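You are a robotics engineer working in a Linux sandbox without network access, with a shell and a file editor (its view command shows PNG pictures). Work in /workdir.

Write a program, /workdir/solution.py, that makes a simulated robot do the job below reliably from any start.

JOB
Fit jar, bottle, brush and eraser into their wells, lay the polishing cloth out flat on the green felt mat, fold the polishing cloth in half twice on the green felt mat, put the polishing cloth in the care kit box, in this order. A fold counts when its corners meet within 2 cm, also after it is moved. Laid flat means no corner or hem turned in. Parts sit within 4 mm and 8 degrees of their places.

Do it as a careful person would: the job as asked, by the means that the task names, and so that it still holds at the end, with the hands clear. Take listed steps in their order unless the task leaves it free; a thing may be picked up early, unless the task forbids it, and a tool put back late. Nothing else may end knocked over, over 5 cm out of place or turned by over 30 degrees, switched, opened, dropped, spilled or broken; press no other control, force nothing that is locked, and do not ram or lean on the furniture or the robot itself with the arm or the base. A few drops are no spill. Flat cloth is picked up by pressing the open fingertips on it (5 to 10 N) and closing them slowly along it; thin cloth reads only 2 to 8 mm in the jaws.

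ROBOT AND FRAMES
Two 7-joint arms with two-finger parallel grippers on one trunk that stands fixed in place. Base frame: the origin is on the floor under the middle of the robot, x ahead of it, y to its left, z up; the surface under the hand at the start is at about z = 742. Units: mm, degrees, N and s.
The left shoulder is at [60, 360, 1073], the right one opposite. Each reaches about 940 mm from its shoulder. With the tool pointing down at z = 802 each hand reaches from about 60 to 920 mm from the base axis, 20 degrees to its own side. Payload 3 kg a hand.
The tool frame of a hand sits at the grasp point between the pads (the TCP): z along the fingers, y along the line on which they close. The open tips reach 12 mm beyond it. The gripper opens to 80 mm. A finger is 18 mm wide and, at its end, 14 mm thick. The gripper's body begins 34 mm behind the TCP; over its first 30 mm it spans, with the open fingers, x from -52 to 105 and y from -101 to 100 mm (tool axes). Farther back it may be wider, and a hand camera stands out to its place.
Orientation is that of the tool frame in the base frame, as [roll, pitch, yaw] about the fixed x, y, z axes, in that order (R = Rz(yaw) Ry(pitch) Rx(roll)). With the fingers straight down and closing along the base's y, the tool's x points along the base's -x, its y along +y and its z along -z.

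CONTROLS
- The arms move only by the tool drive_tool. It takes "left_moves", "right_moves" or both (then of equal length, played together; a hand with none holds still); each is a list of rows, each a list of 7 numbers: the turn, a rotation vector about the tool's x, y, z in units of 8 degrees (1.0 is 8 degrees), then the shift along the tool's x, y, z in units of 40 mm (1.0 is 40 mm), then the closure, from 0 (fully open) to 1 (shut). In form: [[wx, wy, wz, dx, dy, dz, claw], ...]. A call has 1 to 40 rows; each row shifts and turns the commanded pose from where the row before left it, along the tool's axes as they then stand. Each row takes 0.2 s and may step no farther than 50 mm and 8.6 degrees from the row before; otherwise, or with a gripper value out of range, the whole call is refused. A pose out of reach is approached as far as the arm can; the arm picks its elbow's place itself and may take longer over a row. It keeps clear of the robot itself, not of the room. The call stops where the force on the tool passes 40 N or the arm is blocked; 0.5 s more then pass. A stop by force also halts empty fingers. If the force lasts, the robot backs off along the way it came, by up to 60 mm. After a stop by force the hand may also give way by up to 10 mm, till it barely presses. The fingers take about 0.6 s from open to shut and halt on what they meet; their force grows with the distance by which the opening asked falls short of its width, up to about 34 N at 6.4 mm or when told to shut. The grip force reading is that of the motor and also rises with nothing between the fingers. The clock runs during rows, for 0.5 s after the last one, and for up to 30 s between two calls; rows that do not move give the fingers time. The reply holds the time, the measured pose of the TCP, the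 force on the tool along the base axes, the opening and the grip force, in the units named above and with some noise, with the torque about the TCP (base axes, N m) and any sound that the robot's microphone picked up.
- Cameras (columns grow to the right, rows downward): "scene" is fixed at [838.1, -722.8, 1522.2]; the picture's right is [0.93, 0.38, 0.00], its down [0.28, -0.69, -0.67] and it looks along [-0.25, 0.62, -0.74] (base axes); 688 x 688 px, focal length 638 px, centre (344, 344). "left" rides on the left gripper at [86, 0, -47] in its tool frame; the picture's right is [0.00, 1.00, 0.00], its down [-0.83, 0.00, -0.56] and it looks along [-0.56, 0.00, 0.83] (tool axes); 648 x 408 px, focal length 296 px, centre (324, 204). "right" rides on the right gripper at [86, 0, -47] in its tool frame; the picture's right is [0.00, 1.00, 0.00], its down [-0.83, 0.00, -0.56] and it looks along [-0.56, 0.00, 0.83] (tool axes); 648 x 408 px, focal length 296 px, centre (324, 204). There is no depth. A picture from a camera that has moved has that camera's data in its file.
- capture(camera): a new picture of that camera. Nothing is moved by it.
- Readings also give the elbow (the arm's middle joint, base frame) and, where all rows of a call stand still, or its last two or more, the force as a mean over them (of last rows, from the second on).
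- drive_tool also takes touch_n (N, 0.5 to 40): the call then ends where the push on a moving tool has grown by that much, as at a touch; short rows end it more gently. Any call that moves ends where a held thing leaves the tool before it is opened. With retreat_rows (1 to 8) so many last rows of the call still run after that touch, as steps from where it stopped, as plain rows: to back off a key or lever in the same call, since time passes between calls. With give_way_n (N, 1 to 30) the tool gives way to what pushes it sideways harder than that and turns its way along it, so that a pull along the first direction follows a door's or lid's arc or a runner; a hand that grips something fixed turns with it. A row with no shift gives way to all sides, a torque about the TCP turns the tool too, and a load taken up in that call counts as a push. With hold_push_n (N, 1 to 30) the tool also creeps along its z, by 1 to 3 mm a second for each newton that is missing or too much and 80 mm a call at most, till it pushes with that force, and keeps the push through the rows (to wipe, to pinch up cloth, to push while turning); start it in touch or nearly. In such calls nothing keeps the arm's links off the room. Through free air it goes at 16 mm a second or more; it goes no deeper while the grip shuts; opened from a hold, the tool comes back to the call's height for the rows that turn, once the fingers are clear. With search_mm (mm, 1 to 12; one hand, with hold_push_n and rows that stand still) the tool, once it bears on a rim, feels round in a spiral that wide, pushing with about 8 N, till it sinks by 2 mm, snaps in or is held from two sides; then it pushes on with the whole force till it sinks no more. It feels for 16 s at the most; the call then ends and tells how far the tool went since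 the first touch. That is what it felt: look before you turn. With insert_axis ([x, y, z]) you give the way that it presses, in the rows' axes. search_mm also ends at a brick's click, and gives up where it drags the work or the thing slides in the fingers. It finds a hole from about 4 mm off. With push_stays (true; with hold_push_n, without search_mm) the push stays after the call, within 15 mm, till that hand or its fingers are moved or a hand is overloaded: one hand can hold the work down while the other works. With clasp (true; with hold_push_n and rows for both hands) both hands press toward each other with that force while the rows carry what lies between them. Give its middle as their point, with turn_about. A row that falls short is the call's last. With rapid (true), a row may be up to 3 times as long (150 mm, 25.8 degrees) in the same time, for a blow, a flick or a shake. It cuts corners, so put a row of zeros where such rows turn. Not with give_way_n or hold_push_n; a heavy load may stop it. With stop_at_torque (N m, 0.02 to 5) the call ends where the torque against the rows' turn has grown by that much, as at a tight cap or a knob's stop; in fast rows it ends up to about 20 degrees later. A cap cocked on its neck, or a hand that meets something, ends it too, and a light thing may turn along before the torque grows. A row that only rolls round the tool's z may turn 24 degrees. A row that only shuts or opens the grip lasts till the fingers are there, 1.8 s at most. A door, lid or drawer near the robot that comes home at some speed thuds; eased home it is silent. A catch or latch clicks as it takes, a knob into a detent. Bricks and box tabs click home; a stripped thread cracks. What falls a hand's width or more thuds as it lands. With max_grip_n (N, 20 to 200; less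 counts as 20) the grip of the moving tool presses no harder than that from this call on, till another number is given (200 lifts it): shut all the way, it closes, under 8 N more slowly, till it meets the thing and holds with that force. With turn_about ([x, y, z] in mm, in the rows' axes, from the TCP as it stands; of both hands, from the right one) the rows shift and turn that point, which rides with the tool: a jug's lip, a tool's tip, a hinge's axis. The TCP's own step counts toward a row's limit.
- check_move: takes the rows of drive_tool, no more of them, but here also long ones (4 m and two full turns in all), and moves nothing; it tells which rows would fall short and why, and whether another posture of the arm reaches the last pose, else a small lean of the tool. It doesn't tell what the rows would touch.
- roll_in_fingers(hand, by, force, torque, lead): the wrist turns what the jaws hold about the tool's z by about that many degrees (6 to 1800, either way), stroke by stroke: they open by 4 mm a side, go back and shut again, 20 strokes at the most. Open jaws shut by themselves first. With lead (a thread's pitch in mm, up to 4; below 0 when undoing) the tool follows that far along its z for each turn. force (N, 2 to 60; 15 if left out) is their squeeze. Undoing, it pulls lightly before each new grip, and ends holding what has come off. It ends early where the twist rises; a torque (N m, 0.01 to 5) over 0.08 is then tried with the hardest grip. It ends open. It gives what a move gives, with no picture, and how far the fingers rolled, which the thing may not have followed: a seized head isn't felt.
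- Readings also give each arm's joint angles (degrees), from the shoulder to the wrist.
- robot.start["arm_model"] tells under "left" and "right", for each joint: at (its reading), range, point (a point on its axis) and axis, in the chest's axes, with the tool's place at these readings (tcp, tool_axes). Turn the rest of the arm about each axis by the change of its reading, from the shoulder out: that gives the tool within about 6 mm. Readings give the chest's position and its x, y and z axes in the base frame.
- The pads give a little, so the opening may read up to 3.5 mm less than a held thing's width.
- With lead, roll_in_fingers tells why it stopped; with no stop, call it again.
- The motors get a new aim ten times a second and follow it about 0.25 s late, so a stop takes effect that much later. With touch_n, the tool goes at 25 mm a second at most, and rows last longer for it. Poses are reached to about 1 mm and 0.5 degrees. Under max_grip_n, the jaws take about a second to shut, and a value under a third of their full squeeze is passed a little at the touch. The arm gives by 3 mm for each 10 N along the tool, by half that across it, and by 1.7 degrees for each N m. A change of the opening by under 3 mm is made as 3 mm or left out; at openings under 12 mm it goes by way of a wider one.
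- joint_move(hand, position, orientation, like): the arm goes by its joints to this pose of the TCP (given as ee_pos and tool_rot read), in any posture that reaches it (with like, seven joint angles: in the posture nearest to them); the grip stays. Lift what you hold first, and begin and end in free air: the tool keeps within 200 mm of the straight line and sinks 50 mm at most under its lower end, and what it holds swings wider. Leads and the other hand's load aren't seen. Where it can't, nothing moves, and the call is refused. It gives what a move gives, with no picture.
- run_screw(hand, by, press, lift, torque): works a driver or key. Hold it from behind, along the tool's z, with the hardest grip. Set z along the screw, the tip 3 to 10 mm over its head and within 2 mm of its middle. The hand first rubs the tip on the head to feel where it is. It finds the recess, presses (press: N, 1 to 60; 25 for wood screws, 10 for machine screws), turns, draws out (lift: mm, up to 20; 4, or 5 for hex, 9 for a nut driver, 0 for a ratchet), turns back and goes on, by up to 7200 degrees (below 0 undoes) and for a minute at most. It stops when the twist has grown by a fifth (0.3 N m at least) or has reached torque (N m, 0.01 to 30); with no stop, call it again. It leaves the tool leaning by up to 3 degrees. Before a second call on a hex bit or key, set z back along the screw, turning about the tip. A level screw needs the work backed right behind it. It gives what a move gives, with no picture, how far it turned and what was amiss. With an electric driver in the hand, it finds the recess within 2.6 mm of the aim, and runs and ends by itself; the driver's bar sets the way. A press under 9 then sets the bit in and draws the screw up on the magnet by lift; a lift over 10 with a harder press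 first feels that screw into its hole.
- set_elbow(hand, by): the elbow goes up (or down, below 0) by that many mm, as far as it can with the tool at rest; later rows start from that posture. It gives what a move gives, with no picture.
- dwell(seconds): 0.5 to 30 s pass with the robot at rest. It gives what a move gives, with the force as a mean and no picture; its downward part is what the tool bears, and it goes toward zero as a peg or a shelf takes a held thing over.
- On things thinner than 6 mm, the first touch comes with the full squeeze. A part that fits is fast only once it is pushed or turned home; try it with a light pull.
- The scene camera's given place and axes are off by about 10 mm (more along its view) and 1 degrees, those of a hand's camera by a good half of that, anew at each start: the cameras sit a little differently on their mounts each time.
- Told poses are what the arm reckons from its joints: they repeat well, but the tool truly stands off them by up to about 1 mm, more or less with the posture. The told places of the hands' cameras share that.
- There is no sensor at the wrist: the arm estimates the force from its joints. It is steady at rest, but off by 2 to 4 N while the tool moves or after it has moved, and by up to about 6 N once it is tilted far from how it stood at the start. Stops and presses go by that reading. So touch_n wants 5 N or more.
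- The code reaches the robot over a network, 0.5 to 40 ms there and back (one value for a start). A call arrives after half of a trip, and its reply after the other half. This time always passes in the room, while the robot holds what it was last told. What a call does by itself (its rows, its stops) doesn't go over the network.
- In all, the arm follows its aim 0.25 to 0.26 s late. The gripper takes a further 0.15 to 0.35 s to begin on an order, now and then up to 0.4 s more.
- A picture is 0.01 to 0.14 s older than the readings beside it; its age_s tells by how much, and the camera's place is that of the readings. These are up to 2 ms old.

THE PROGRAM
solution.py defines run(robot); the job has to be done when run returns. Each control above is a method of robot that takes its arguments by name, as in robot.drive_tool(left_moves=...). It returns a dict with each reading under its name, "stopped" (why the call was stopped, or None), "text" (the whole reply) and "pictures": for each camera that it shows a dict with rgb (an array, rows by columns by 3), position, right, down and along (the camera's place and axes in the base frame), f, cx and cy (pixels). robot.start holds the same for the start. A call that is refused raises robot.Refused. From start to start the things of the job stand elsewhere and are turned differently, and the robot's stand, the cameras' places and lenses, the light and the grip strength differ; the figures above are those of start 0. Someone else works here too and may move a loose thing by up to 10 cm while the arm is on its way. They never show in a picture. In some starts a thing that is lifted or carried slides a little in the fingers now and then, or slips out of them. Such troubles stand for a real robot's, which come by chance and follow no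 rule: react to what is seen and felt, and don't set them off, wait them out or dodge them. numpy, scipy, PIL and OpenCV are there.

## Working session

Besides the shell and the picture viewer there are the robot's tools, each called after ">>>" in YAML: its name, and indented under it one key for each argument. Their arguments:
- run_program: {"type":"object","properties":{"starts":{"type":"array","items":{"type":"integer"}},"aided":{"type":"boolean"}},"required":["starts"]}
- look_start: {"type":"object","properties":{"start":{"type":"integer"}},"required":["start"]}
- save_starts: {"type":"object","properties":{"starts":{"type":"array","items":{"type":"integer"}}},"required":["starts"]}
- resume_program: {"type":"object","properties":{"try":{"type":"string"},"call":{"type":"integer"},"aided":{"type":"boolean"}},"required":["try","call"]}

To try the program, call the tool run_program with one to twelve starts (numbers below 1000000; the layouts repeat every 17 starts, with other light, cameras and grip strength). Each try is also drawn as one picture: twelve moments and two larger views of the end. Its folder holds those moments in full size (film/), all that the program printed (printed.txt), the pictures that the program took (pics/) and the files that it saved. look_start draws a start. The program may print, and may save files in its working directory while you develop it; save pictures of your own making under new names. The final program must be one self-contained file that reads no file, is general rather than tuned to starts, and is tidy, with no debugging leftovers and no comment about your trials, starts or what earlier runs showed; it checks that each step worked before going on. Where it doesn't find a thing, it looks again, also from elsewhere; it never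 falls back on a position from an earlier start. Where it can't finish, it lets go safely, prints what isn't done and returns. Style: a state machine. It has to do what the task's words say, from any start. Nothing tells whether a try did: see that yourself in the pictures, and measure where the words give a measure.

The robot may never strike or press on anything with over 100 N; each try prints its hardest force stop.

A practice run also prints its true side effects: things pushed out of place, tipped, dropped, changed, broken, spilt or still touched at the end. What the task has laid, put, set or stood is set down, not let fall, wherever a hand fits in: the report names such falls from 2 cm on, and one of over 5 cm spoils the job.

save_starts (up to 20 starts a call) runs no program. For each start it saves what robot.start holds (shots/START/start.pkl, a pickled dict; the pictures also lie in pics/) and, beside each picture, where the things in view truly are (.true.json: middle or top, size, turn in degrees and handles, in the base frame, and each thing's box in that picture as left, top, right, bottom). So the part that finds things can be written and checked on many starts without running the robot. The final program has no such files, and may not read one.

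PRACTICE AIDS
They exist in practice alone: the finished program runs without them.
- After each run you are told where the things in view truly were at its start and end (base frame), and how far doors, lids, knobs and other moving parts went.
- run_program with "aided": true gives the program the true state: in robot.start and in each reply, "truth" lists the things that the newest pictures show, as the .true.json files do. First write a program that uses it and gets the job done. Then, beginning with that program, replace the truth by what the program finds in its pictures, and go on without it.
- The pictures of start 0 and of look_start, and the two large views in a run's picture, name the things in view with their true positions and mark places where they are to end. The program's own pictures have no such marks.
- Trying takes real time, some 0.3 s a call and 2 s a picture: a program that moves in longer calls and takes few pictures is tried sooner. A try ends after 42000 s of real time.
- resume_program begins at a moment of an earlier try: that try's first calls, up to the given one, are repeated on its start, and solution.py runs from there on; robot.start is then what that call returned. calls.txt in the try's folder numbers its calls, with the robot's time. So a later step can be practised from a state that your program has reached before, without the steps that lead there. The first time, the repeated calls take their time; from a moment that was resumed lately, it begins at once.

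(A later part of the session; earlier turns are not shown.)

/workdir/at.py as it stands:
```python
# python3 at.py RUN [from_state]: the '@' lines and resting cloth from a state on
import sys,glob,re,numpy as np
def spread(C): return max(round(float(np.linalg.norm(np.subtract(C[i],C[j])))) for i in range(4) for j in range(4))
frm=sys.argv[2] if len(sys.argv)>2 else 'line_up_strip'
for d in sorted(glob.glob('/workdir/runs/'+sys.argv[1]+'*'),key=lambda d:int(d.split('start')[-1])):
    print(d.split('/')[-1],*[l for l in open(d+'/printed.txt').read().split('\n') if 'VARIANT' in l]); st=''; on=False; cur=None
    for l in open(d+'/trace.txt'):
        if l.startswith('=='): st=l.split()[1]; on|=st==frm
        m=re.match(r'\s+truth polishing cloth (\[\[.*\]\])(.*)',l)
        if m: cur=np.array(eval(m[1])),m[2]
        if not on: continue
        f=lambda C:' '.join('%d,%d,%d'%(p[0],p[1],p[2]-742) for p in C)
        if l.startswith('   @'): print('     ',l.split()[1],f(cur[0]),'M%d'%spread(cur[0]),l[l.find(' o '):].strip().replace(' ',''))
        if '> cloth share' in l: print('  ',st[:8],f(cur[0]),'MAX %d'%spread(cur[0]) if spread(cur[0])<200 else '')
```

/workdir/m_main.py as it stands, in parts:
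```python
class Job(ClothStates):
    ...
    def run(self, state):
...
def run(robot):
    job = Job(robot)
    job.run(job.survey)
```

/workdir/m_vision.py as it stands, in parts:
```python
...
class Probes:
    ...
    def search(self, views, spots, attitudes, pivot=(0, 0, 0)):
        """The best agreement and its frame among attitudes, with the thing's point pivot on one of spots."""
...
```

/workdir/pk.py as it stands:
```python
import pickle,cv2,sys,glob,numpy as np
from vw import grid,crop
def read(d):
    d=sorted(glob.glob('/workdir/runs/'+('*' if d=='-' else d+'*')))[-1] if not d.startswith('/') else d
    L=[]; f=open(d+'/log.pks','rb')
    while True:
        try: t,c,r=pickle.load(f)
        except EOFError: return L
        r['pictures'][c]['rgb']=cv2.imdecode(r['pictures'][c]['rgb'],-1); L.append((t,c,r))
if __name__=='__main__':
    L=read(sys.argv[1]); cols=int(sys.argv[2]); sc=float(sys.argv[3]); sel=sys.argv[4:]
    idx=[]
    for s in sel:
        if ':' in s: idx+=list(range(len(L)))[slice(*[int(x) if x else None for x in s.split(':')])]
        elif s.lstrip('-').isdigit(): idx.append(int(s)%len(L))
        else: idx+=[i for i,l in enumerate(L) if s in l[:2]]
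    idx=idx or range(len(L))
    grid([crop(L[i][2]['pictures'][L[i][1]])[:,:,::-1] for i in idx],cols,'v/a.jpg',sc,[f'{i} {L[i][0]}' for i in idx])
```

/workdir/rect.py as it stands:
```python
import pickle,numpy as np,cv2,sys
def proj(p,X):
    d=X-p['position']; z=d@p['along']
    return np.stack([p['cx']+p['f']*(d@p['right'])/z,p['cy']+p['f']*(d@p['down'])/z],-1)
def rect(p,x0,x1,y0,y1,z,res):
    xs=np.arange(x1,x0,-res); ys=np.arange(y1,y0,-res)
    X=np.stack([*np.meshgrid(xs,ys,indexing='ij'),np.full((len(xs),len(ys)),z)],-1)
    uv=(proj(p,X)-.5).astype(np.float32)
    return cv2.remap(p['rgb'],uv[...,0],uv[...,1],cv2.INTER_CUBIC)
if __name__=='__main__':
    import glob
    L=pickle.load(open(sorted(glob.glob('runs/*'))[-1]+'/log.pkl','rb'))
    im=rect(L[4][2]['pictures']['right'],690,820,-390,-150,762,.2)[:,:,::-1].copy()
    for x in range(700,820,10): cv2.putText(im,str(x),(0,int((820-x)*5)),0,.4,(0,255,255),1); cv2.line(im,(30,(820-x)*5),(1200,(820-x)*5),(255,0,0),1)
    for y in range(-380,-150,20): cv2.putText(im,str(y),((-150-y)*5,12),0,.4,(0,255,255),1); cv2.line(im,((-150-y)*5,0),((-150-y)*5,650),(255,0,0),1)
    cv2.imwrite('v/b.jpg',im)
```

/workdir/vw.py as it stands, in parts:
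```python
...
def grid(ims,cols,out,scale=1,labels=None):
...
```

>>> run_program:
  starts: [149,150,151,152,153,154,155,156,157,158,159,160]
  aided: true

```text
start 149: the program ran to its end; ended at 362 s after 267 calls; force stops 0; side effects: none; picture: runs/092_start149/film.png
truly, at the start (base frame, mm): shoe cream jar middle [706.0, 68.0, 763.0], turned 170.0 degrees; sole wash bottle middle [784.0, -79.0, 788.0], turned -11.0 degrees; polish brush middle [726.0, -147.0, 760.0], turned -179.0 degrees; suede eraser middle [636.0, 80.0, 758.0], turned 128.0 degrees; polishing cloth middle [753.0, 277.0, 753.0], its own corners [[628.0, 331.0, 744.0], [587.0, 206.0, 743.0], [872.0, 253.0, 743.0], [907.0, 363.0, 749.0]], 39% lying open; green felt mat top [760.0, -15.0, 742.0], turned 90.0 degrees; care kit box top [666.0, -320.0, 746.0], turned -90.0 degrees; care kit box middle [705.0, -320.0, 755.0], turned -90.0 degrees
truly, at the end (base frame, mm): shoe cream jar middle [807.0, -254.0, 771.0], turned 170.0 degrees; sole wash bottle middle [808.0, -312.0, 796.0], turned -11.0 degrees; polish brush middle [823.0, -378.0, 768.0], turned -90.0 degrees; suede eraser middle [786.0, -377.0, 766.0], turned 90.0 degrees; polishing cloth middle [649.0, 179.0, 749.0], its own corners [[718.0, 244.0, 743.0], [627.0, 119.0, 766.0], [730.0, 254.0, 756.0], [733.0, 233.0, 743.0]], 27% lying open; green felt mat top [760.0, -15.0, 742.0], turned 90.0 degrees; care kit box top [666.0, -320.0, 746.0], turned -90.0 degrees; number one cube middle [630.0, 540.0, 754.0], turned -96.0 degrees; dune style block middle [630.0, 630.0, 754.0], turned -90.0 degrees; harbour style block middle [692.0, 545.0, 754.0], turned -87.0 degrees; number zero cube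 middle [692.0, 630.0, 754.0], turned -82.0 degrees; care kit box middle [705.0, -320.0, 755.0], turned -90.0 degrees
smooth_cloth smooth_cloth centre_cloth fold_once fold_twice Not done: fold it a second time, put it in the box.

start 150: the program ran to its end; ended at 371 s after 284 calls; force stops 0; side effects: none; picture: runs/092_start150/film.png
truly, at the start (base frame, mm): shoe cream jar middle [715.0, -62.0, 763.0], turned 164.0 degrees; sole wash bottle middle [607.0, -32.0, 788.0], turned -163.0 degrees; polish brush middle [508.0, -128.0, 760.0], turned 117.0 degrees; suede eraser middle [784.0, -142.0, 758.0], turned -76.0 degrees; polishing cloth middle [694.0, 143.0, 753.0], its own corners [[587.0, 227.0, 744.0], [517.0, 114.0, 743.0], [805.0, 93.0, 743.0], [864.0, 192.0, 750.0]], 39% lying open; green felt mat top [710.0, -115.0, 742.0], turned 90.0 degrees; care kit box top [616.0, -420.0, 746.0], turned -90.0 degrees; care kit box middle [655.0, -420.0, 755.0], turned -90.0 degrees; number one cube middle [580.0, 440.0, 754.0], turned -96.0 degrees; harbour style block middle [642.0, 445.0, 754.0], turned -87.0 degrees
truly, at the end (base frame, mm): shoe cream jar middle [758.0, -354.0, 771.0], turned 164.0 degrees; sole wash bottle middle [758.0, -411.0, 796.0], turned -163.0 degrees; polish brush middle [773.0, -477.0, 768.0], turned 90.0 degrees; suede eraser middle [736.0, -477.0, 766.0], turned -90.0 degrees; polishing cloth middle [595.0, 195.0, 749.0], its own corners [[661.0, 249.0, 743.0], [665.0, 263.0, 746.0], [671.0, 282.0, 752.0], [672.0, 243.0, 743.0]], 29% lying open; green felt mat top [710.0, -115.0, 742.0], turned 90.0 degrees; care kit box top [616.0, -420.0, 746.0], turned -90.0 degrees; number one cube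 middle [580.0, 440.0, 754.0], turned -96.0 degrees; dune style block middle [580.0, 530.0, 754.0], turned -90.0 degrees; harbour style block middle [642.0, 445.0, 754.0], turned -87.0 degrees; number zero cube middle [642.0, 530.0, 754.0], turned -82.0 degrees; care kit box middle [655.0, -420.0, 755.0], turned -90.0 degrees; meadow style block middle [704.0, 530.0, 754.0], turned -88.0 degrees; sale header middle [780.0, 460.0, 781.0], turned -90.0 degrees; header rack middle [780.0, 460.0, 750.0], turned -90.0 degrees
smooth_cloth smooth_cloth centre_cloth fold_once fold_twice Not done: fold it a second time, put it in the box.

start 151: the program ran to its end; ended at 375 s after 277 calls; force stops 0; side effects: none; picture: runs/092_start151/film.png
truly, at the start (base frame, mm): shoe cream jar middle [718.0, -70.0, 763.0], turned -51.0 degrees; sole wash bottle middle [577.0, 77.0, 788.0], turned -21.0 degrees; polish brush middle [578.0, -12.0, 760.0], turned -5.0 degrees; suede eraser middle [709.0, 53.0, 758.0], turned -177.0 degrees; polishing cloth middle [725.0, 266.0, 753.0], its own corners [[624.0, 358.0, 744.0], [546.0, 250.0, 743.0], [830.0, 207.0, 743.0], [899.0, 296.0, 750.0]], 39% lying open; green felt mat top [710.0, 35.0, 742.0], turned 90.0 degrees; care kit box top [616.0, -270.0, 746.0], turned -90.0 degrees; care kit box middle [655.0, -270.0, 755.0], turned -90.0 degrees; number one cube middle [580.0, 590.0, 754.0], turned -96.0 degrees; harbour style block middle [642.0, 595.0, 754.0], turned -87.0 degrees; sale header middle [780.0, 610.0, 781.0], turned -90.0 degrees
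truly, at the end (base frame, mm): shoe cream jar middle [757.0, -204.0, 771.0], turned -51.0 degrees; sole wash bottle middle [757.0, -261.0, 796.0], turned -21.0 degrees; polish brush middle [773.0, -329.0, 768.0], turned 90.0 degrees; suede eraser middle [735.0, -327.0, 766.0], turned 90.0 degrees; polishing cloth middle [620.0, 138.0, 749.0], its own corners [[666.0, 246.0, 743.0], [703.0, -11.0, 756.0], [656.0, 260.0, 745.0], [689.0, 224.0, 744.0]], 36% lying open; green felt mat top [710.0, 35.0, 742.0], turned 90.0 degrees; care kit box top [616.0, -270.0, 746.0], turned -90.0 degrees; number one cube middle [580.0, 590.0, 754.0], turned -96.0 degrees; harbour style block middle [642.0, 595.0, 754.0], turned -87.0 degrees; dune style block middle [580.0, 680.0, 754.0], turned -90.0 degrees; care kit box middle [655.0, -270.0, 755.0], turned -90.0 degrees; number zero cube middle [642.0, 680.0, 754.0], turned -82.0 degrees
smooth_cloth smooth_cloth centre_cloth fold_once fold_twice Not done: fold it a second time, put it in the box.

start 152: the program ran to its end; ended at 391 s after 293 calls; force stops 0; side effects: none; picture: runs/092_start152/film.png
truly, at the start (base frame, mm): shoe cream jar middle [576.0, -161.0, 763.0], turned -24.0 degrees; sole wash bottle middle [564.0, -26.0, 788.0], turned 89.0 degrees; polish brush middle [755.0, -20.0, 760.0], turned 97.0 degrees; suede eraser middle [730.0, -126.0, 758.0], turned -45.0 degrees; polishing cloth middle [741.0, 130.0, 753.0], its own corners [[636.0, 217.0, 744.0], [563.0, 106.0, 743.0], [849.0, 75.0, 743.0], [914.0, 169.0, 750.0]], 39% lying open; green felt mat top [710.0, -65.0, 742.0], turned 90.0 degrees; care kit box top [616.0, -370.0, 746.0], turned -90.0 degrees; care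 kit box middle [655.0, -370.0, 755.0], turned -90.0 degrees; number one cube middle [580.0, 490.0, 754.0], turned -96.0 degrees; harbour style block middle [642.0, 495.0, 754.0], turned -87.0 degrees
truly, at the end (base frame, mm): shoe cream jar middle [757.0, -304.0, 771.0], turned -24.0 degrees; sole wash bottle middle [758.0, -362.0, 796.0], turned 89.0 degrees; polish brush middle [774.0, -427.0, 768.0], turned 89.0 degrees; suede eraser middle [736.0, -428.0, 766.0], turned -90.0 degrees; polishing cloth middle [594.0, 197.0, 751.0], its own corners [[655.0, 259.0, 743.0], [644.0, 177.0, 750.0], [672.0, 278.0, 766.0], [672.0, 246.0, 743.0]], 26% lying open; green felt mat top [710.0, -65.0, 742.0], turned 90.0 degrees; care kit box top [616.0, -370.0, 746.0], turned -90.0 degrees; number one cube middle [580.0, 490.0, 754.0], turned -96.0 degrees; dune style block middle [580.0, 580.0, 754.0], turned -90.0 degrees; harbour style block middle [642.0, 495.0, 754.0], turned -87.0 degrees; number zero cube middle [642.0, 580.0, 754.0], turned -82.0 degrees; care kit box middle [655.0, -370.0, 755.0], turned -90.0 degrees; meadow style block middle [704.0, 580.0, 754.0], turned -88.0 degrees; sale header middle [780.0, 510.0, 781.0], turned -90.0 degrees; header rack middle [780.0, 510.0, 750.0], turned -90.0 degrees
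smooth_cloth smooth_cloth centre_cloth fold_once fold_twice Not done: fold it a second time, put it in the box.

start 153: the program ran to its end; ended at 404 s after 305 calls; force stops 0; side effects: none; picture: runs/092_start153/film.png
truly, at the start (base frame, mm): shoe cream jar middle [779.0, 175.0, 763.0], turned 117.0 degrees; sole wash bottle middle [700.0, -106.0, 788.0], turned -44.0 degrees; polish brush middle [730.0, 13.0, 760.0], turned -164.0 degrees; suede eraser middle [550.0, 39.0, 758.0], turned -73.0 degrees; polishing cloth middle [722.0, 337.0, 753.0], its own corners [[606.0, 411.0, 744.0], [550.0, 291.0, 743.0], [836.0, 297.0, 743.0], [887.0, 400.0, 749.0]], 40% lying open; green felt mat top [710.0, 35.0, 742.0], turned 90.0 degrees; care kit box top [616.0, -270.0, 746.0], turned -90.0 degrees; care kit box middle [655.0, -270.0, 755.0], turned -90.0 degrees; number one cube middle [580.0, 590.0, 754.0], turned -96.0 degrees
truly, at the end (base frame, mm): shoe cream jar middle [758.0, -204.0, 771.0], turned 92.0 degrees; sole wash bottle middle [758.0, -262.0, 796.0], turned -44.0 degrees; polish brush middle [774.0, -328.0, 768.0], turned -89.0 degrees; suede eraser middle [735.0, -328.0, 766.0], turned -90.0 degrees; polishing cloth middle [617.0, 158.0, 749.0], its own corners [[673.0, 224.0, 743.0], [683.0, 213.0, 761.0], [688.0, 247.0, 743.0], [688.0, 212.0, 743.0]], 27% lying open; green felt mat top [710.0, 35.0, 742.0], turned 90.0 degrees; care kit box top [616.0, -270.0, 746.0], turned -90.0 degrees; number one cube middle [580.0, 590.0, 754.0], turned -96.0 degrees; harbour style block middle [642.0, 595.0, 754.0], turned -87.0 degrees; dune style block middle [580.0, 680.0, 754.0], turned -90.0 degrees; care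 kit box middle [655.0, -270.0, 755.0], turned -90.0 degrees; number zero cube middle [642.0, 680.0, 754.0], turned -82.0 degrees
stand_part inspect_part smooth_cloth smooth_cloth centre_cloth fold_once fold_twice Not done: fold it a second time, put it in the box.

start 154: the program ran to its end; ended at 411 s after 306 calls; force stops 0; side effects: none; picture: runs/092_start154/film.png
truly, at the start (base frame, mm): shoe cream jar middle [771.0, 137.0, 763.0], turned 8.0 degrees; sole wash bottle middle [644.0, 92.0, 788.0], turned 176.0 degrees; polish brush middle [727.0, -63.0, 760.0], turned -42.0 degrees; suede eraser middle [636.0, -26.0, 758.0], turned 113.0 degrees; polishing cloth middle [732.0, 289.0, 753.0], its own corners [[635.0, 385.0, 744.0], [553.0, 282.0, 743.0], [834.0, 224.0, 743.0], [907.0, 314.0, 749.0]], 39% lying open; green felt mat top [710.0, 35.0, 742.0], turned 90.0 degrees; care kit box top [616.0, -270.0, 746.0], turned -90.0 degrees; care kit box middle [655.0, -270.0, 755.0], turned -90.0 degrees; number one cube middle [580.0, 590.0, 754.0], turned -96.0 degrees; harbour style block middle [642.0, 595.0, 754.0], turned -87.0 degrees
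truly, at the end (base frame, mm): shoe cream jar middle [757.0, -204.0, 771.0], turned 2.0 degrees; sole wash bottle middle [758.0, -261.0, 796.0], turned 176.0 degrees; polish brush middle [773.0, -328.0, 768.0], turned -90.0 degrees; suede eraser middle [736.0, -328.0, 766.0], turned 90.0 degrees; polishing cloth middle [606.0, 171.0, 750.0], its own corners [[666.0, 237.0, 743.0], [662.0, 212.0, 757.0], [677.0, 249.0, 766.0], [674.0, 242.0, 744.0]], 24% lying open; green felt mat top [710.0, 35.0, 742.0], turned 90.0 degrees; care kit box top [617.0, -270.0, 746.0], turned -90.0 degrees; number one cube middle [580.0, 590.0, 754.0], turned -96.0 degrees; harbour style block middle [642.0, 595.0, 754.0], turned -87.0 degrees; dune style block middle [580.0, 680.0, 754.0], turned -90.0 degrees; care kit box middle [656.0, -270.0, 755.0], turned -90.0 degrees; number zero cube middle [642.0, 680.0, 754.0], turned -82.0 degrees
stand_part inspect_part smooth_cloth smooth_cloth centre_cloth fold_once fold_twice Not done: fold it a second time, put it in the box.

start 155: the program ran to its end; ended at 393 s after 289 calls; force stops 0; side effects: none; picture: runs/092_start155/film.png
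truly, at the start (base frame, mm): shoe cream jar middle [651.0, -90.0, 763.0], turned 116.0 degrees; sole wash bottle middle [700.0, 81.0, 788.0], turned -176.0 degrees; polish brush middle [536.0, -148.0, 760.0], turned -88.0 degrees; suede eraser middle [670.0, -206.0, 758.0], turned -46.0 degrees; polishing cloth middle [694.0, 240.0, 753.0], its own corners [[586.0, 324.0, 744.0], [517.0, 210.0, 743.0], [804.0, 189.0, 743.0], [865.0, 286.0, 746.0]], 40% lying open; green felt mat top [710.0, -65.0, 742.0], turned 90.0 degrees; care kit box top [616.0, -370.0, 746.0], turned -90.0 degrees; care kit box middle [655.0, -370.0, 755.0], turned -90.0 degrees
truly, at the end (base frame, mm): shoe cream jar middle [757.0, -304.0, 771.0], turned 116.0 degrees; sole wash bottle middle [757.0, -361.0, 796.0], turned -177.0 degrees; polish brush middle [774.0, -428.0, 768.0], turned -90.0 degrees; suede eraser middle [735.0, -428.0, 766.0], turned 90.0 degrees; polishing cloth middle [594.0, 198.0, 748.0], its own corners [[658.0, 262.0, 743.0], [662.0, 262.0, 749.0], [669.0, 275.0, 745.0], [662.0, 267.0, 744.0]], 27% lying open; green felt mat top [710.0, -65.0, 742.0], turned 90.0 degrees; care kit box top [616.0, -370.0, 746.0], turned -90.0 degrees; number one cube middle [580.0, 490.0, 754.0], turned -96.0 degrees; dune style block middle [580.0, 580.0, 754.0], turned -90.0 degrees; harbour style block middle [642.0, 495.0, 754.0], turned -87.0 degrees; care kit box middle [655.0, -370.0, 755.0], turned -90.0 degrees; meadow style block middle [704.0, 580.0, 754.0], turned -88.0 degrees; sale header middle [780.0, 510.0, 781.0], turned -90.0 degrees; header rack middle [780.0, 510.0, 750.0], turned -90.0 degrees
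smooth_cloth smooth_cloth centre_cloth fold_once fold_twice Not done: fold it a second time, put it in the box.

start 156: the program ran to its end; ended at 375 s after 279 calls; force stops 0; side effects: none; picture: runs/092_start156/film.png
truly, at the start (base frame, mm): shoe cream jar middle [721.0, 160.0, 763.0], turned -170.0 degrees; sole wash bottle middle [563.0, -6.0, 788.0], turned 32.0 degrees; polish brush middle [727.0, 20.0, 760.0], turned -111.0 degrees; suede eraser middle [626.0, 75.0, 758.0], turned 134.0 degrees; polishing cloth middle [722.0, 270.0, 753.0], its own corners [[614.0, 352.0, 744.0], [546.0, 240.0, 743.0], [833.0, 219.0, 743.0], [892.0, 317.0, 747.0]], 38% lying open; green felt mat top [710.0, 35.0, 742.0], turned 90.0 degrees; care kit box top [616.0, -270.0, 746.0], turned -90.0 degrees; care kit box middle [655.0, -270.0, 755.0], turned -90.0 degrees; number one cube middle [580.0, 590.0, 754.0], turned -96.0 degrees; harbour style block middle [642.0, 595.0, 754.0], turned -87.0 degrees; sale header middle [780.0, 610.0, 781.0], turned -90.0 degrees; dune style block middle [580.0, 680.0, 754.0], turned -90.0 degrees
truly, at the end (base frame, mm): shoe cream jar middle [757.0, -204.0, 771.0], turned -170.0 degrees; sole wash bottle middle [758.0, -261.0, 796.0], turned 32.0 degrees; polish brush middle [774.0, -329.0, 768.0], turned -90.0 degrees; suede eraser middle [735.0, -327.0, 766.0], turned 90.0 degrees; polishing cloth middle [601.0, 181.0, 750.0], its own corners [[664.0, 238.0, 743.0], [586.0, 144.0, 754.0], [679.0, 252.0, 744.0], [681.0, 220.0, 744.0]], 25% lying open; green felt mat top [710.0, 35.0, 742.0], turned 90.0 degrees; care kit box top [616.0, -270.0, 746.0], turned -90.0 degrees; number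 one cube middle [580.0, 590.0, 754.0], turned -96.0 degrees; harbour style block middle [642.0, 595.0, 754.0], turned -87.0 degrees; dune style block middle [580.0, 680.0, 754.0], turned -90.0 degrees; care kit box middle [655.0, -270.0, 755.0], turned -90.0 degrees; number zero cube middle [642.0, 680.0, 754.0], turned -82.0 degrees
smooth_cloth smooth_cloth centre_cloth fold_once fold_twice Not done: fold it a second time, put it in the box.

start 157: the program ran to its end; ended at 88 s after 69 calls; force stops 0; side effects: none; picture: runs/092_start157/film.png
truly, at the start (base frame, mm): shoe cream jar middle [574.0, 50.0, 763.0], turned 173.0 degrees; sole wash bottle middle [753.0, 34.0, 788.0], turned 107.0 degrees; polish brush middle [727.0, -106.0, 760.0], turned 113.0 degrees; suede eraser middle [575.0, -182.0, 758.0], turned 45.0 degrees; polishing cloth middle [705.0, 216.0, 753.0], its own corners [[593.0, 294.0, 744.0], [530.0, 177.0, 743.0], [818.0, 170.0, 743.0], [873.0, 269.0, 750.0]], 38% lying open; green felt mat top [710.0, -65.0, 742.0], turned 90.0 degrees; care kit box top [616.0, -370.0, 746.0], turned -90.0 degrees; care kit box middle [655.0, -370.0, 755.0], turned -90.0 degrees; number one cube middle [580.0, 490.0, 754.0], turned -96.0 degrees; harbour style block middle [642.0, 495.0, 754.0], turned -87.0 degrees
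truly, at the end (base frame, mm): shoe cream jar middle [758.0, -303.0, 771.0], turned 174.0 degrees; sole wash bottle middle [719.0, -27.0, 759.0], turned 108.0 degrees; polish brush middle [727.0, -106.0, 760.0], turned 113.0 degrees; suede eraser middle [575.0, -182.0, 758.0], turned 45.0 degrees; polishing cloth middle [705.0, 216.0, 753.0], its own corners [[593.0, 294.0, 744.0], [530.0, 177.0, 743.0], [818.0, 170.0, 743.0], [873.0, 269.0, 750.0]], 38% lying open; green felt mat top [710.0, -65.0, 742.0], turned 90.0 degrees; care kit box top [616.0, -370.0, 746.0], turned -90.0 degrees; number one cube middle [580.0, 490.0, 754.0], turned -96.0 degrees; dune style block middle [580.0, 580.0, 754.0], turned -90.0 degrees; harbour style block middle [642.0, 495.0, 754.0], turned -87.0 degrees; number zero cube middle [642.0, 580.0, 754.0], turned -82.0 degrees; care kit box middle [655.0, -370.0, 755.0], turned -90.0 degrees; meadow style block middle [704.0, 580.0, 754.0], turned -88.0 degrees; sale header middle [780.0, 510.0, 781.0], turned -90.0 degrees; header rack middle [780.0, 510.0, 750.0], turned -90.0 degrees
inspect_part Stopped: no hand can take the bottle.
Not done: fit the bottle, fit the brush, fit the eraser, lay the cloth flat, fold it once, fold it a second time, put it in the box.

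start 158: the program ran to its end; ended at 410 s after 314 calls; force stops 0; side effects: none; picture: runs/092_start158/film.png
truly, at the start (base frame, mm): shoe cream jar middle [588.0, 87.0, 763.0], turned 40.0 degrees; sole wash bottle middle [768.0, -9.0, 788.0], turned -25.0 degrees; polish brush middle [497.0, -53.0, 760.0], turned 88.0 degrees; suede eraser middle [638.0, 172.0, 758.0], turned -173.0 degrees; polishing cloth middle [704.0, 321.0, 753.0], its own corners [[604.0, 415.0, 744.0], [526.0, 306.0, 743.0], [809.0, 261.0, 743.0], [877.0, 352.0, 747.0]], 39% lying open; green felt mat top [710.0, 35.0, 742.0], turned 90.0 degrees; care kit box top [616.0, -270.0, 746.0], turned -90.0 degrees; care kit box middle [655.0, -270.0, 755.0], turned -90.0 degrees
truly, at the end (base frame, mm): shoe cream jar middle [758.0, -204.0, 771.0], turned 40.0 degrees; sole wash bottle middle [758.0, -262.0, 796.0], turned -25.0 degrees; polish brush middle [775.0, -328.0, 768.0], turned 90.0 degrees; suede eraser middle [736.0, -327.0, 766.0], turned 90.0 degrees; polishing cloth middle [613.0, 176.0, 747.0], its own corners [[687.0, 220.0, 743.0], [687.0, 238.0, 762.0], [699.0, 247.0, 755.0], [693.0, 223.0, 744.0]], 29% lying open; green felt mat top [710.0, 35.0, 742.0], turned 90.0 degrees; care kit box top [616.0, -270.0, 746.0], turned -90.0 degrees; number one cube middle [580.0, 590.0, 754.0], turned -96.0 degrees; harbour style block middle [642.0, 595.0, 754.0], turned -87.0 degrees; dune style block middle [580.0, 680.0, 754.0], turned -90.0 degrees; care kit box middle [655.0, -270.0, 755.0], turned -90.0 degrees; number zero cube middle [642.0, 680.0, 754.0], turned -82.0 degrees
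smooth_cloth smooth_cloth centre_cloth fold_once fold_twice Not done: fold it a second time, put it in the box.

start 159: the program ran to its end; ended at 420 s after 317 calls; force stops 0; side effects: none; picture: runs/092_start159/film.png
truly, at the start (base frame, mm): shoe cream jar middle [612.0, 60.0, 763.0], turned 175.0 degrees; sole wash bottle middle [605.0, -69.0, 788.0], turned 27.0 degrees; polish brush middle [724.0, -10.0, 760.0], turned 103.0 degrees; suede eraser middle [579.0, -191.0, 758.0], turned 137.0 degrees; polishing cloth middle [695.0, 201.0, 753.0], its own corners [[602.0, 300.0, 744.0], [516.0, 198.0, 743.0], [795.0, 133.0, 743.0], [871.0, 219.0, 750.0]], 39% lying open; green felt mat top [710.0, -65.0, 742.0], turned 90.0 degrees; care kit box top [616.0, -370.0, 746.0], turned -90.0 degrees; care kit box middle [655.0, -370.0, 755.0], turned -90.0 degrees
truly, at the end (base frame, mm): shoe cream jar middle [758.0, -304.0, 771.0], turned 175.0 degrees; sole wash bottle middle [758.0, -361.0, 796.0], turned 27.0 degrees; polish brush middle [774.0, -427.0, 768.0], turned 90.0 degrees; suede eraser middle [735.0, -427.0, 766.0], turned -90.0 degrees; polishing cloth middle [599.0, 186.0, 748.0], its own corners [[665.0, 244.0, 743.0], [678.0, 241.0, 753.0], [661.0, 269.0, 760.0], [677.0, 234.0, 743.0]], 29% lying open; green felt mat top [710.0, -65.0, 742.0], turned 90.0 degrees; care kit box top [616.0, -370.0, 746.0], turned -90.0 degrees; number one cube middle [580.0, 490.0, 754.0], turned -96.0 degrees; harbour style block middle [642.0, 495.0, 754.0], turned -87.0 degrees; care kit box middle [655.0, -370.0, 755.0], turned -90.0 degrees; meadow style block middle [704.0, 580.0, 754.0], turned -88.0 degrees; sale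 header middle [780.0, 510.0, 781.0], turned -90.0 degrees; header rack middle [780.0, 510.0, 750.0], turned -90.0 degrees
smooth_cloth smooth_cloth centre_cloth fold_once fold_twice Not done: fold it a second time, put it in the box.

start 160: the program ran to its end; ended at 394 s after 302 calls; force stops 0; side effects: none; picture: runs/092_start160/film.png
truly, at the start (base frame, mm): shoe cream jar middle [579.0, 15.0, 763.0], turned 118.0 degrees; sole wash bottle middle [666.0, -115.0, 788.0], turned -130.0 degrees; polish brush middle [592.0, -186.0, 760.0], turned 101.0 degrees; suede eraser middle [764.0, -23.0, 758.0], turned 144.0 degrees; polishing cloth middle [734.0, 223.0, 753.0], its own corners [[631.0, 314.0, 744.0], [555.0, 206.0, 743.0], [839.0, 164.0, 743.0], [907.0, 258.0, 749.0]], 39% lying open; green felt mat top [710.0, -65.0, 742.0], turned 90.0 degrees; care kit box top [616.0, -370.0, 746.0], turned -90.0 degrees; care kit box middle [655.0, -370.0, 755.0], turned -90.0 degrees; number one cube middle [580.0, 490.0, 754.0], turned -96.0 degrees; harbour style block middle [642.0, 495.0, 754.0], turned -87.0 degrees; sale header middle [780.0, 510.0, 781.0], turned -90.0 degrees; header rack middle [780.0, 510.0, 750.0], turned -90.0 degrees; dune style block middle [580.0, 580.0, 754.0], turned -90.0 degrees; number zero cube middle [642.0, 580.0, 754.0], turned -82.0 degrees
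truly, at the end (base frame, mm): shoe cream jar middle [757.0, -304.0, 771.0], turned 118.0 degrees; sole wash bottle middle [758.0, -361.0, 796.0], turned -130.0 degrees; polish brush middle [772.0, -428.0, 768.0], turned 89.0 degrees; suede eraser middle [735.0, -427.0, 766.0], turned 90.0 degrees; polishing cloth middle [589.0, 186.0, 748.0], its own corners [[656.0, 245.0, 743.0], [650.0, 239.0, 758.0], [668.0, 253.0, 746.0], [662.0, 250.0, 745.0]], 27% lying open; green felt mat top [710.0, -65.0, 742.0], turned 90.0 degrees; care kit box top [616.0, -370.0, 746.0], turned -90.0 degrees; number one cube middle [580.0, 490.0, 754.0], turned -96.0 degrees; dune style block middle [580.0, 580.0, 754.0], turned -90.0 degrees; harbour style block middle [642.0, 495.0, 754.0], turned -87.0 degrees; number zero cube middle [642.0, 580.0, 754.0], turned -82.0 degrees; care kit box middle [655.0, -370.0, 755.0], turned -90.0 degrees; meadow style block middle [704.0, 580.0, 754.0], turned -88.0 degrees; sale header middle [780.0, 510.0, 781.0], turned -90.0 degrees; header rack middle [780.0, 510.0, 750.0], turned -90.0 degrees
inspect_part smooth_cloth smooth_cloth centre_cloth fold_once fold_twice Not done: fold it a second time, put it in the box.
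```

```bash
cd /workdir; cat > sv.py <<'E'
# python3 sv.py RUN: scoop trials by variant: c1, c2 (along y from the first hem place, height) at each stage
import sys,glob,re,numpy as np,collections
rows=collections.defaultdict(list)
for d in sorted(glob.glob('/workdir/runs/'+sys.argv[1]+'*')):
    k=0; cur=None; F=None; stop=''
    for l in open(d+'/trace.txt'):
        m=re.search(r'\| l \[(.*?)\] \[(.*?)\] F\[(.*?)\] o([\d.]+)',l)
        if m: F=float(m[3].split(',')[2]); Z=float(m[1].split(',')[2]); stop+='!'*('stopped' in l or 'out of reach' in l)
        m=re.match(r'\s+@ ([A-QS-Z])(press|half|gath|lift) (\[\[.*?\]\]) \S+ o \[(.*?)\] (\[.*\])',l)
        if not m: continue
        C=np.array(eval(m[3])); P=eval(m[5])
        if m[2]=='press': k+=1; x0,y0=C[1,:2]; cur=['%s/%d z%.1f F%2.0f in%d hem%d'%(d[-3:],k,Z,F,x0-P[0],P[1]-y0)]; rows[m[1]].append(cur); stop=''
        cur.append('%sB%+d,%d T%+d,%d'%(stop,C[1,1]-y0,C[1,2]-742,C[2,1]-y0,C[2,2]-742)+(' o%s dx%+d,%+d'%(m[4],C[1,0]-x0,C[2,0]-x0) if m[2]=='lift' else '')); stop=''
for v in sorted(rows):
    print(v)
    for r in sorted(rows[v],key=lambda r:r[0][4]): print('  ',' | '.join(r))
E
python3 sv.py 092
```

```text
A
   151/2 z755.8 F 9 in18 hem8 | B+0,1 T+15,2 | B+0,1 T+13,2 | B+14,2 T+16,8 | B+28,28 T+29,45 o2.9 dx-10,+0
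   160/2 z756.0 F11 in1 hem6 | B+0,1 T+13,2 | B-2,1 T+11,2 | B+13,1 T+14,3 | B+26,30 T+27,43 o2.9 dx-5,+16
   155/3 z756.0 F 5 in14 hem10 | B+0,6 T+2,7 | B+2,3 T+4,14 | B+16,4 T+24,19 | B+30,40 T+30,49 o3.4 dx-9,+0
   159/3 z755.3 F12 in10 hem-4 | B+0,11 T-16,2 | B-2,11 T-11,1 | B+13,11 T+3,1 | B+18,38 T+17,31 o3.7 dx-4,-12
   149/4 z756.2 F 9 in11 hem-10 | B+0,1 T-12,13 | B-2,1 T-15,13 | B-1,1 T-1,18 | B+1,1 T+10,44 o2.0 dx-1,+5
   150/4 z756.0 F 7 in4 hem-5 | B+0,12 T-16,1 | B+1,14 T-13,3 | B+10,17 T+2,3 | B+16,46 T+15,32 o3.9 dx+0,+7
   152/4 z756.3 F10 in13 hem-20 | B+0,1 T-30,13 | B-1,1 T-29,14 | B-1,1 T-8,20 | B-2,1 T-1,49 o2.0 dx-6,+6
   153/4 z755.5 F 8 in-2 hem11 | B+0,3 T+17,7 | B+2,4 T+15,6 | B+16,9 T+15,6 | B+31,39 T+30,48 o3.0 dx+1,+19
   154/4 z755.6 F 9 in3 hem-6 | B+0,1 T-13,8 | B-2,1 T-13,7 | B+8,1 T+0,9 | B+11,22 T+13,33 o4.0 dx-2,+7
   158/4 z755.8 F11 in5 hem-7 | B+0,1 T-15,2 | B-4,1 T-15,2 | B+2,6 T-2,1 | B+13,36 T+11,31 o4.4 dx+0,+8
B
   149/3 z756.2 F25 in6 hem-12 | B+0,0 T-26,5 | B-2,0 T-21,8 | !B-1,0 T-8,19 | B-2,1 T+8,45 o2.0 dx+5,+6
   151/3 z755.6 F20 in18 hem11 | B+0,1 T+4,15 | B+0,1 T+3,16 | B+15,1 T+22,17 | B+32,31 T+33,46 o3.1 dx-13,+1
   152/3 z756.3 F20 in9 hem-15 | B+0,0 T-24,1 | B-3,0 T-25,1 | B-3,0 T-13,1 | B+2,1 T+6,30 o2.0 dx-2,+16
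   160/3 z755.8 F22 in-1 hem3 | B+0,1 T+3,15 | B-4,1 T-2,15 | B+8,1 T+13,19 | B+24,30 T+25,48 o2.9 dx-2,+17
   155/4 z755.5 F19 in9 hem8 | B+0,6 T+1,10 | B-1,6 T+0,13 | B+14,12 T+15,20 | B+28,43 T+29,50 o3.1 dx-10,+5
   159/4 z755.2 F19 in10 hem-3 | B+0,11 T-17,1 | B-5,12 T-12,1 | !B+3,12 T+2,3 | B+18,40 T+17,32 o3.1 dx-7,-20
C
   156/1 z756.5 F17 in11 hem9 | B+0,2 T+4,5 | B+3,3 T+3,8 | B+8,3 T+8,12 | !B+5,2 T+25,41 o2.0 dx+5,+3
   149/2 z756.4 F13 in1 hem-13 | B+0,0 T-23,1 | B-2,0 T-16,1 | !B+2,0 T-9,1 | B+3,1 T+4,30 o2.0 dx-7,+5
   152/2 z756.3 F14 in6 hem-8 | B+0,0 T-21,1 | B-1,0 T-12,5 | B+2,0 T-7,11 | B+4,1 T+8,48 o2.0 dx-1,+8
   151/4 z755.8 F15 in14 hem3 | B+0,1 T+0,14 | B-1,1 T+0,16 | B+4,1 T+4,17 | !B+1,1 T+19,44 o2.0 dx-1,-2
   160/4 z756.1 F16 in3 hem2 | B+0,1 T+4,15 | B-2,1 T+2,16 | B+3,1 T+4,17 | B+16,30 T+18,48 o2.9 dx-6,+12
D
   149/1 z756.1 F16 in8 hem19 | B+0,3 T+4,4 | B+8,3 T+8,6 | B+34,9 T+30,7 | B+46,41 T+44,35 o4.1 dx-8,+1
   150/1 z756.1 F13 in10 hem13 | B+0,2 T-2,4 | B-3,2 T-3,4 | B+33,5 T+22,14 | B+39,30 T+39,33 o3.5 dx-10,+5
   152/1 z756.0 F16 in12 hem18 | B+0,3 T+4,4 | !B+4,3 T+4,9 | B+30,1 T+28,4 | B+41,29 T+42,31 o4.8 dx-7,-3
   153/1 z755.2 F11 in11 hem18 | B+0,3 T+4,3 | B+3,3 T+4,4 | B+30,1 T+30,7 | B+38,19 T+42,34 o4.2 dx-11,+1
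   154/1 z755.7 F16 in11 hem20 | B+0,3 T+3,4 | B+4,3 T+4,6 | B+30,1 T+30,7 | B+44,31 T+44,34 o4.2 dx-5,-1
   158/1 z755.6 F14 in10 hem18 | B+0,3 T+3,4 | B+6,3 T+6,5 | B+30,1 T+29,8 | B+37,19 T+43,33 o4.0 dx-11,+2
   156/2 z756.2 F17 in16 hem13 | B+0,2 T+3,10 | B-6,2 T-6,9 | !B+23,5 T+19,25 | B+37,31 T+36,63 o4.2 dx-3,-20
E
   155/1 z756.9 F16 in11 hem12 | B+0,3 T+4,5 | B-1,3 T+0,6 | !B+25,5 T+28,18 | B+34,33 T+34,46 o2.9 dx-11,+3
   159/1 z756.7 F20 in10 hem14 | B+0,3 T+5,5 | B+10,2 T+12,7 | B+29,4 T+19,13 | B+35,33 T+35,36 o3.1 dx-8,-6
   150/2 z757.4 F22 in-8 hem-7 | B+0,3 T-11,6 | B-6,3 T-18,5 | B+3,2 T-7,4 | !B+14,30 T+15,30 o3.3 dx-5,+16
   153/2 z756.7 F15 in4 hem-6 | B+0,1 T-14,6 | B-6,1 T-20,8 | !B+3,1 T-1,2 | B+4,17 T+13,30 o4.0 dx-14,+3
   154/2 z757.0 F18 in3 hem-3 | B+0,1 T-10,2 | B-4,1 T-14,2 | !B+9,1 T+4,4 | B+10,19 T+16,30 o4.2 dx-6,+6
   158/2 z757.0 F20 in2 hem4 | B+0,1 T+0,11 | B+1,1 T-8,4 | B+11,1 T+15,1 | B+16,19 T+23,30 o4.2 dx-6,+8
   156/3 z758.3 F20 in15 hem12 | B+0,1 T+3,17 | !B+3,0 T+5,24 | !B+17,0 T+25,34 | B+32,34 T+32,61 o2.9 dx+1,-14
F
   151/1 z755.7 F14 in11 hem14 | B+0,2 T+5,5 | B+0,3 T+1,11 | B+5,3 T+5,16 | B+18,33 T+19,44 o2.6 dx-6,-4
   160/1 z756.0 F14 in9 hem15 | B+0,3 T+6,4 | B+0,3 T+0,7 | B+7,4 T+7,12 | !B+17,28 T+17,48 o2.9 dx-11,+3
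   155/2 z755.4 F12 in8 hem3 | B+0,7 T-1,10 | B-8,5 T-9,8 | !B+3,10 T+9,18 | B+8,37 T+8,47 o2.5 dx+0,+1
   159/2 z755.4 F18 in8 hem-3 | B+0,11 T-15,13 | B-7,12 T-17,12 | !B-1,11 T-7,4 | B+1,41 T+0,34 o4.4 dx-6,-5
   150/3 z756.0 F16 in-8 hem-9 | B+0,9 T-22,3 | B-6,10 T-22,2 | B-8,10 T-13,1 | B-4,40 T-4,30 o3.6 dx+3,+20
   153/3 z755.2 F15 in-9 hem11 | B+0,1 T-2,1 | B-2,1 T-3,1 | B+4,2 T+3,2 | B+7,22 T+13,32 o2.8 dx+1,+19
   154/3 z755.5 F15 in4 hem-4 | B+0,1 T-17,9 | B-7,1 T-18,6 | B-6,1 T-10,7 | !B-2,39 T-3,35 o4.5 dx-1,+7
   158/3 z755.7 F14 in5 hem-4 | B+0,1 T-15,5 | B-6,1 T-17,3 | B-7,4 T-10,4 | B-5,18 T-1,31 o4.2 dx-5,+6
   156/4 z756.6 F14 in15 hem12 | B+0,1 T+12,15 | B-2,1 T+7,17 | B+5,1 T+18,19 | !B-8,1 T+15,47 o2.4 dx+4,-4
```

```bash
cd /workdir; cat > zs.py <<'E'
# python3 zs.py cam tag,tag run[:prefix]...: zoomed finger views
import sys,cv2
from pk import read
from vw import grid
ims=[];lab=[]; tags=sys.argv[2].split(',')
for r in sys.argv[3:]:
    r,_,p=r.partition(':'); L=read(r)
    for t in tags:
        m=[x for x in L if x[0] in(p+t,t) and x[1]==sys.argv[1]]
        im=m[0][2]['pictures'][sys.argv[1]]['rgb'][:,:,::-1][208:408,174:474] if m else L[0][2]['pictures'][L[0][1]]['rgb'][:200,:300]*0
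        ims.append(cv2.resize(im,None,fx=1.6,fy=1.6,interpolation=cv2.INTER_CUBIC)); lab.append(r[-3:]+' '+p+t)
grid(ims,len(tags),'v/a.jpg',1,lab)
E
python3 zs.py left press,half,gath,lift 092_start155:E 092_start151:F 092_start156:C 092_start154:D
```

```text
(no output)
```

View /workdir/v/a.jpg

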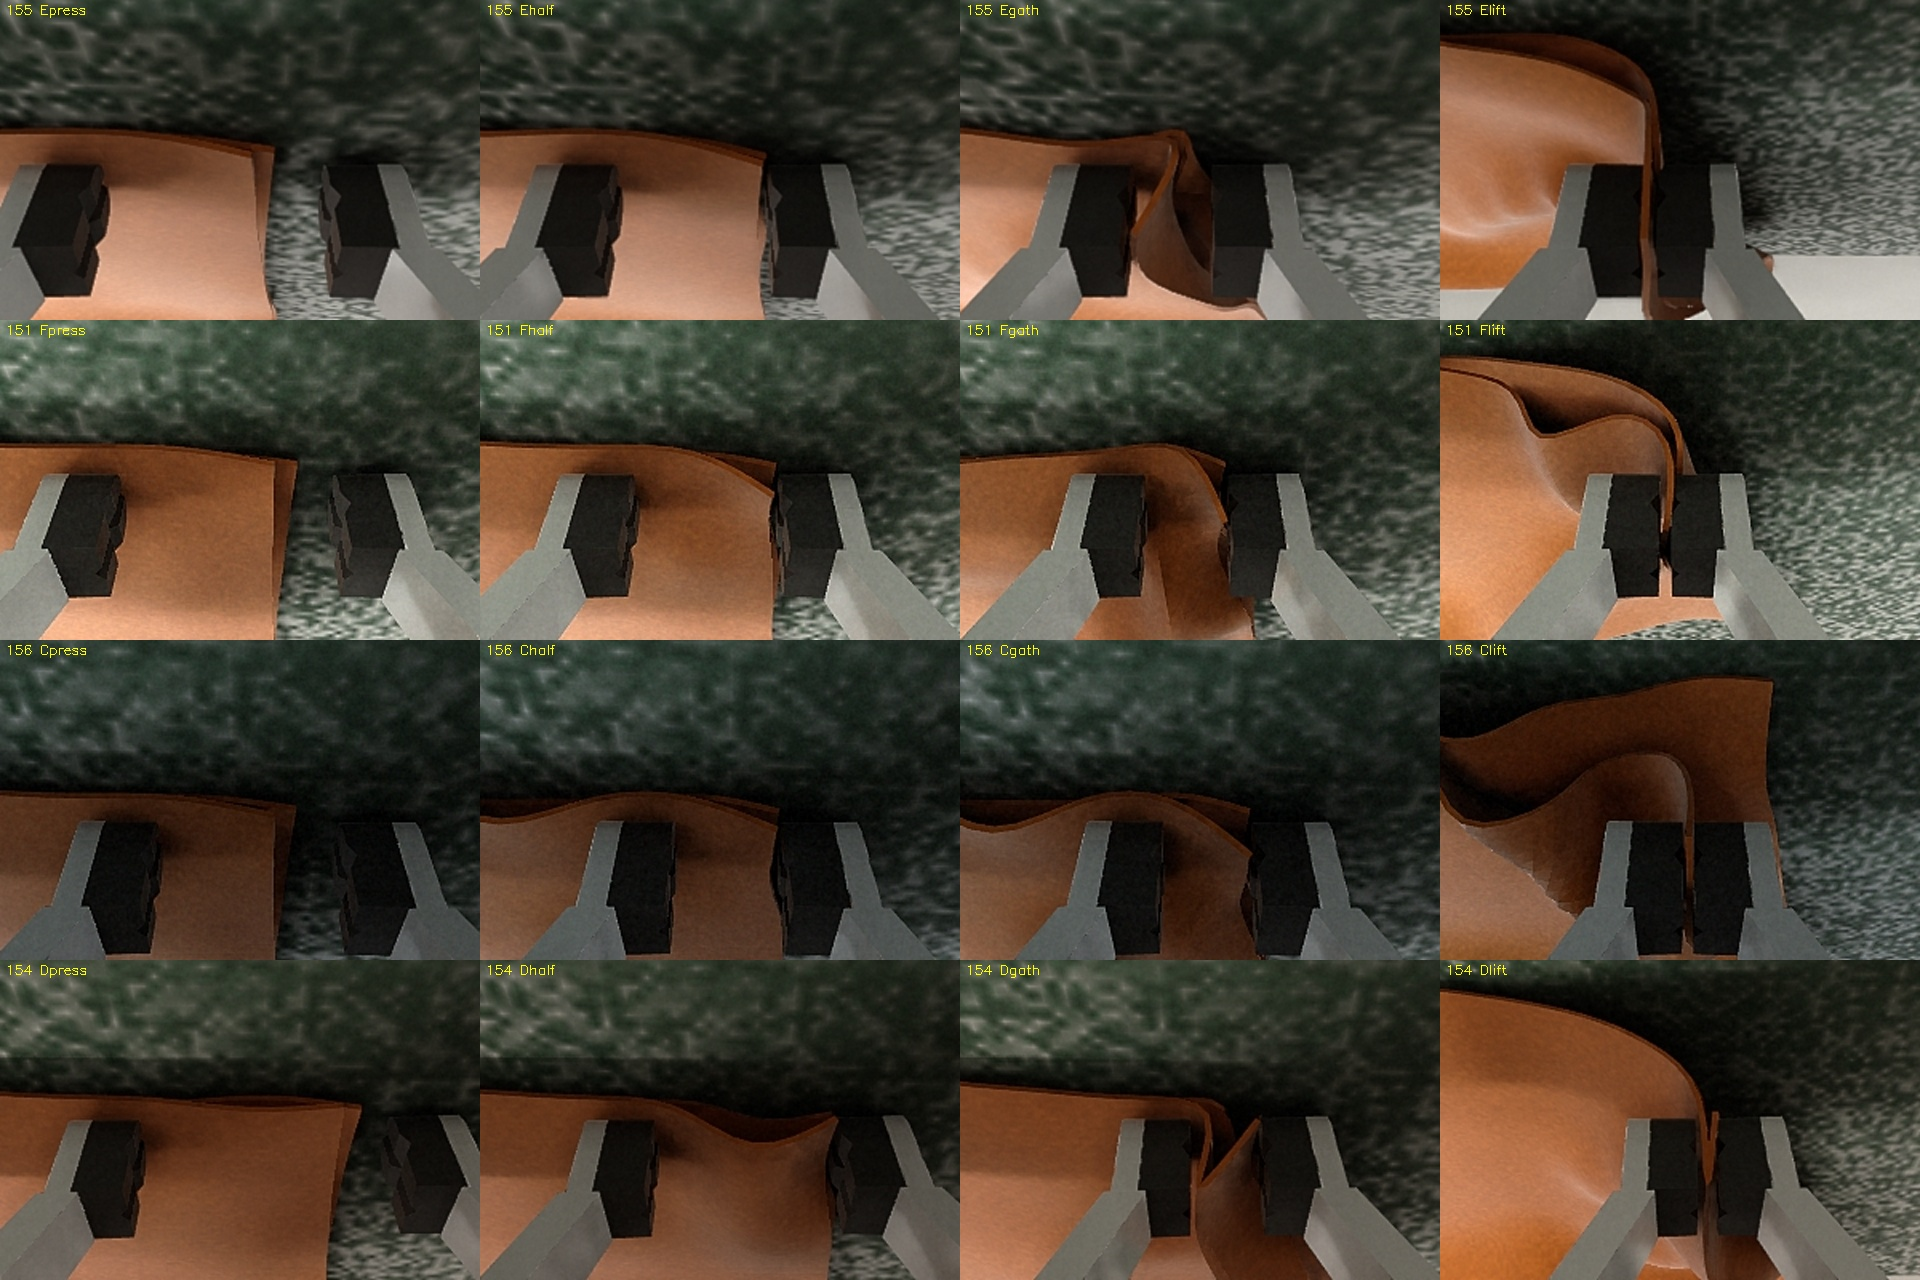

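```bash
cd /workdir; python3 at.py 092 fold_twice | grep -v "press\|half\|gath" | awk '/start/{print; next} /Rlift|over|open|after| up /{print}' | cut -c1-110 | grep -v " up "; grep -h RELEASE runs/092*/trace.txt | awk '{printf "%s ",$3}'; grep -c "out of reach\|blocked" runs/092*/trace.txt | tr '\n' ' '; python3 zs.py left up,over,open 092_start155 092_start160 092_start154 092_start158
```

```text
092_start149
      over 718,245,1 626,124,26 731,227,20 733,233,1 M155 o[2.0,3.2][716,228,765]
      open 718,244,1 626,119,23 730,254,16 733,233,1 M171 o[44.4][716,245,765]
      after 718,244,1 627,119,24 730,254,14 733,233,1 M170 o[44.4][766,245,889]
092_start150
      over 660,248,1 663,235,30 668,229,17 672,241,1 M32 o[3.9,3.4][659,234,772]
      open 661,249,1 657,254,27 668,266,23 672,243,1 M32 o[43.9][660,252,776]
      after 661,249,1 665,263,4 671,282,10 672,243,1 M40 o[43.9][710,252,890]
092_start151
      over 666,246,1 704,-11,14 678,232,29 689,223,2 M260 o[2.0,0.0][664,230,772]
      open 666,246,1 703,-11,14 656,260,3 689,224,2 M275 o[43.9][663,248,777]
      after 666,246,1 703,-11,14 656,260,3 689,224,2 M275 o[43.9][713,251,890]
092_start152
      over 653,261,1 643,184,8 677,232,26 671,249,1 M78 o[2.0,3.4][659,233,766]
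      open 655,259,1 644,177,8 669,274,39 672,246,1 M105 o[44.5][660,251,766]
      after 655,259,1 644,177,8 672,278,24 672,246,1 M106 o[44.5][709,248,891]
092_start153
      over 674,222,1 676,195,21 696,195,25 687,209,1 M42 o[3.0,4.0][679,196,766]
      open 673,224,1 681,200,26 694,234,24 688,211,1 M36 o[44.0][680,215,767]
      after 673,224,1 683,213,19 688,247,1 688,212,1 M39 o[44.0][730,211,891]
092_start154
      over 666,237,1 663,208,10 671,215,12 675,242,3 M37 o[4.3,0.0][664,217,767]
      open 666,237,1 661,211,7 671,214,13 674,242,3 M34 o[44.5][664,235,767]
      after 666,237,1 662,212,15 677,249,24 674,242,2 M41 o[44.5][715,233,891]
092_start155
      over 659,258,1 654,238,30 670,241,33 662,263,2 M39 o[3.1,2.9][654,239,772]
      open 658,262,1 661,260,16 667,272,20 662,267,2 M23 o[44.0][652,256,776]
      after 658,262,1 662,262,7 669,275,3 662,267,2 M17 o[44.0][702,258,891]
092_start156
      over 664,237,1 587,142,12 678,228,33 681,219,4 M127 o[2.4,5.3][665,227,773]
      open 664,238,1 586,144,12 678,252,1 681,220,2 M142 o[44.4][665,245,777]
      after 664,238,1 586,144,12 679,252,2 681,220,2 M143 o[44.4][716,243,890]
092_start157
092_start158
      over 687,221,1 681,205,22 688,201,16 692,223,2 M29 o[4.4,2.5][680,207,772]
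      open 687,221,1 679,205,21 700,222,21 693,223,2 M30 o[36.5][682,220,774]
      after 687,220,1 687,238,20 699,247,13 693,223,2 M32 o[44.5][732,215,891]
092_start159
      over 663,244,1 666,227,20 651,226,16 677,233,1 M31 o[3.7,6.1][664,227,766]
      open 665,244,1 678,241,11 659,264,23 677,234,1 M41 o[43.9][663,245,765]
      after 665,244,1 678,241,11 661,269,18 677,234,1 M42 o[43.9][714,245,890]
092_start160
      over 655,244,1 647,227,13 668,228,28 661,248,2 M34 o[2.9,4.8][651,228,767]
      open 656,245,1 650,239,16 668,253,4 662,250,3 M26 o[44.5][651,247,767]
      after 656,245,1 650,239,16 668,253,4 662,250,3 M26 o[44.5][700,248,890]
0 20 20 0 0 0 20 20 20 0 0 runs/092_start149/trace.txt:0 runs/092_start150/trace.txt:0 runs/092_start151/trace.txt:0 runs/092_start152/trace.txt:0 runs/092_start153/trace.txt:0 runs/092_start154/trace.txt:0 runs/092_start155/trace.txt:0 runs/092_start156/trace.txt:1 runs/092_start157/trace.txt:0 runs/092_start158/trace.txt:1 runs/092_start159/trace.txt:0 runs/092_start160/trace.txt:0 
```

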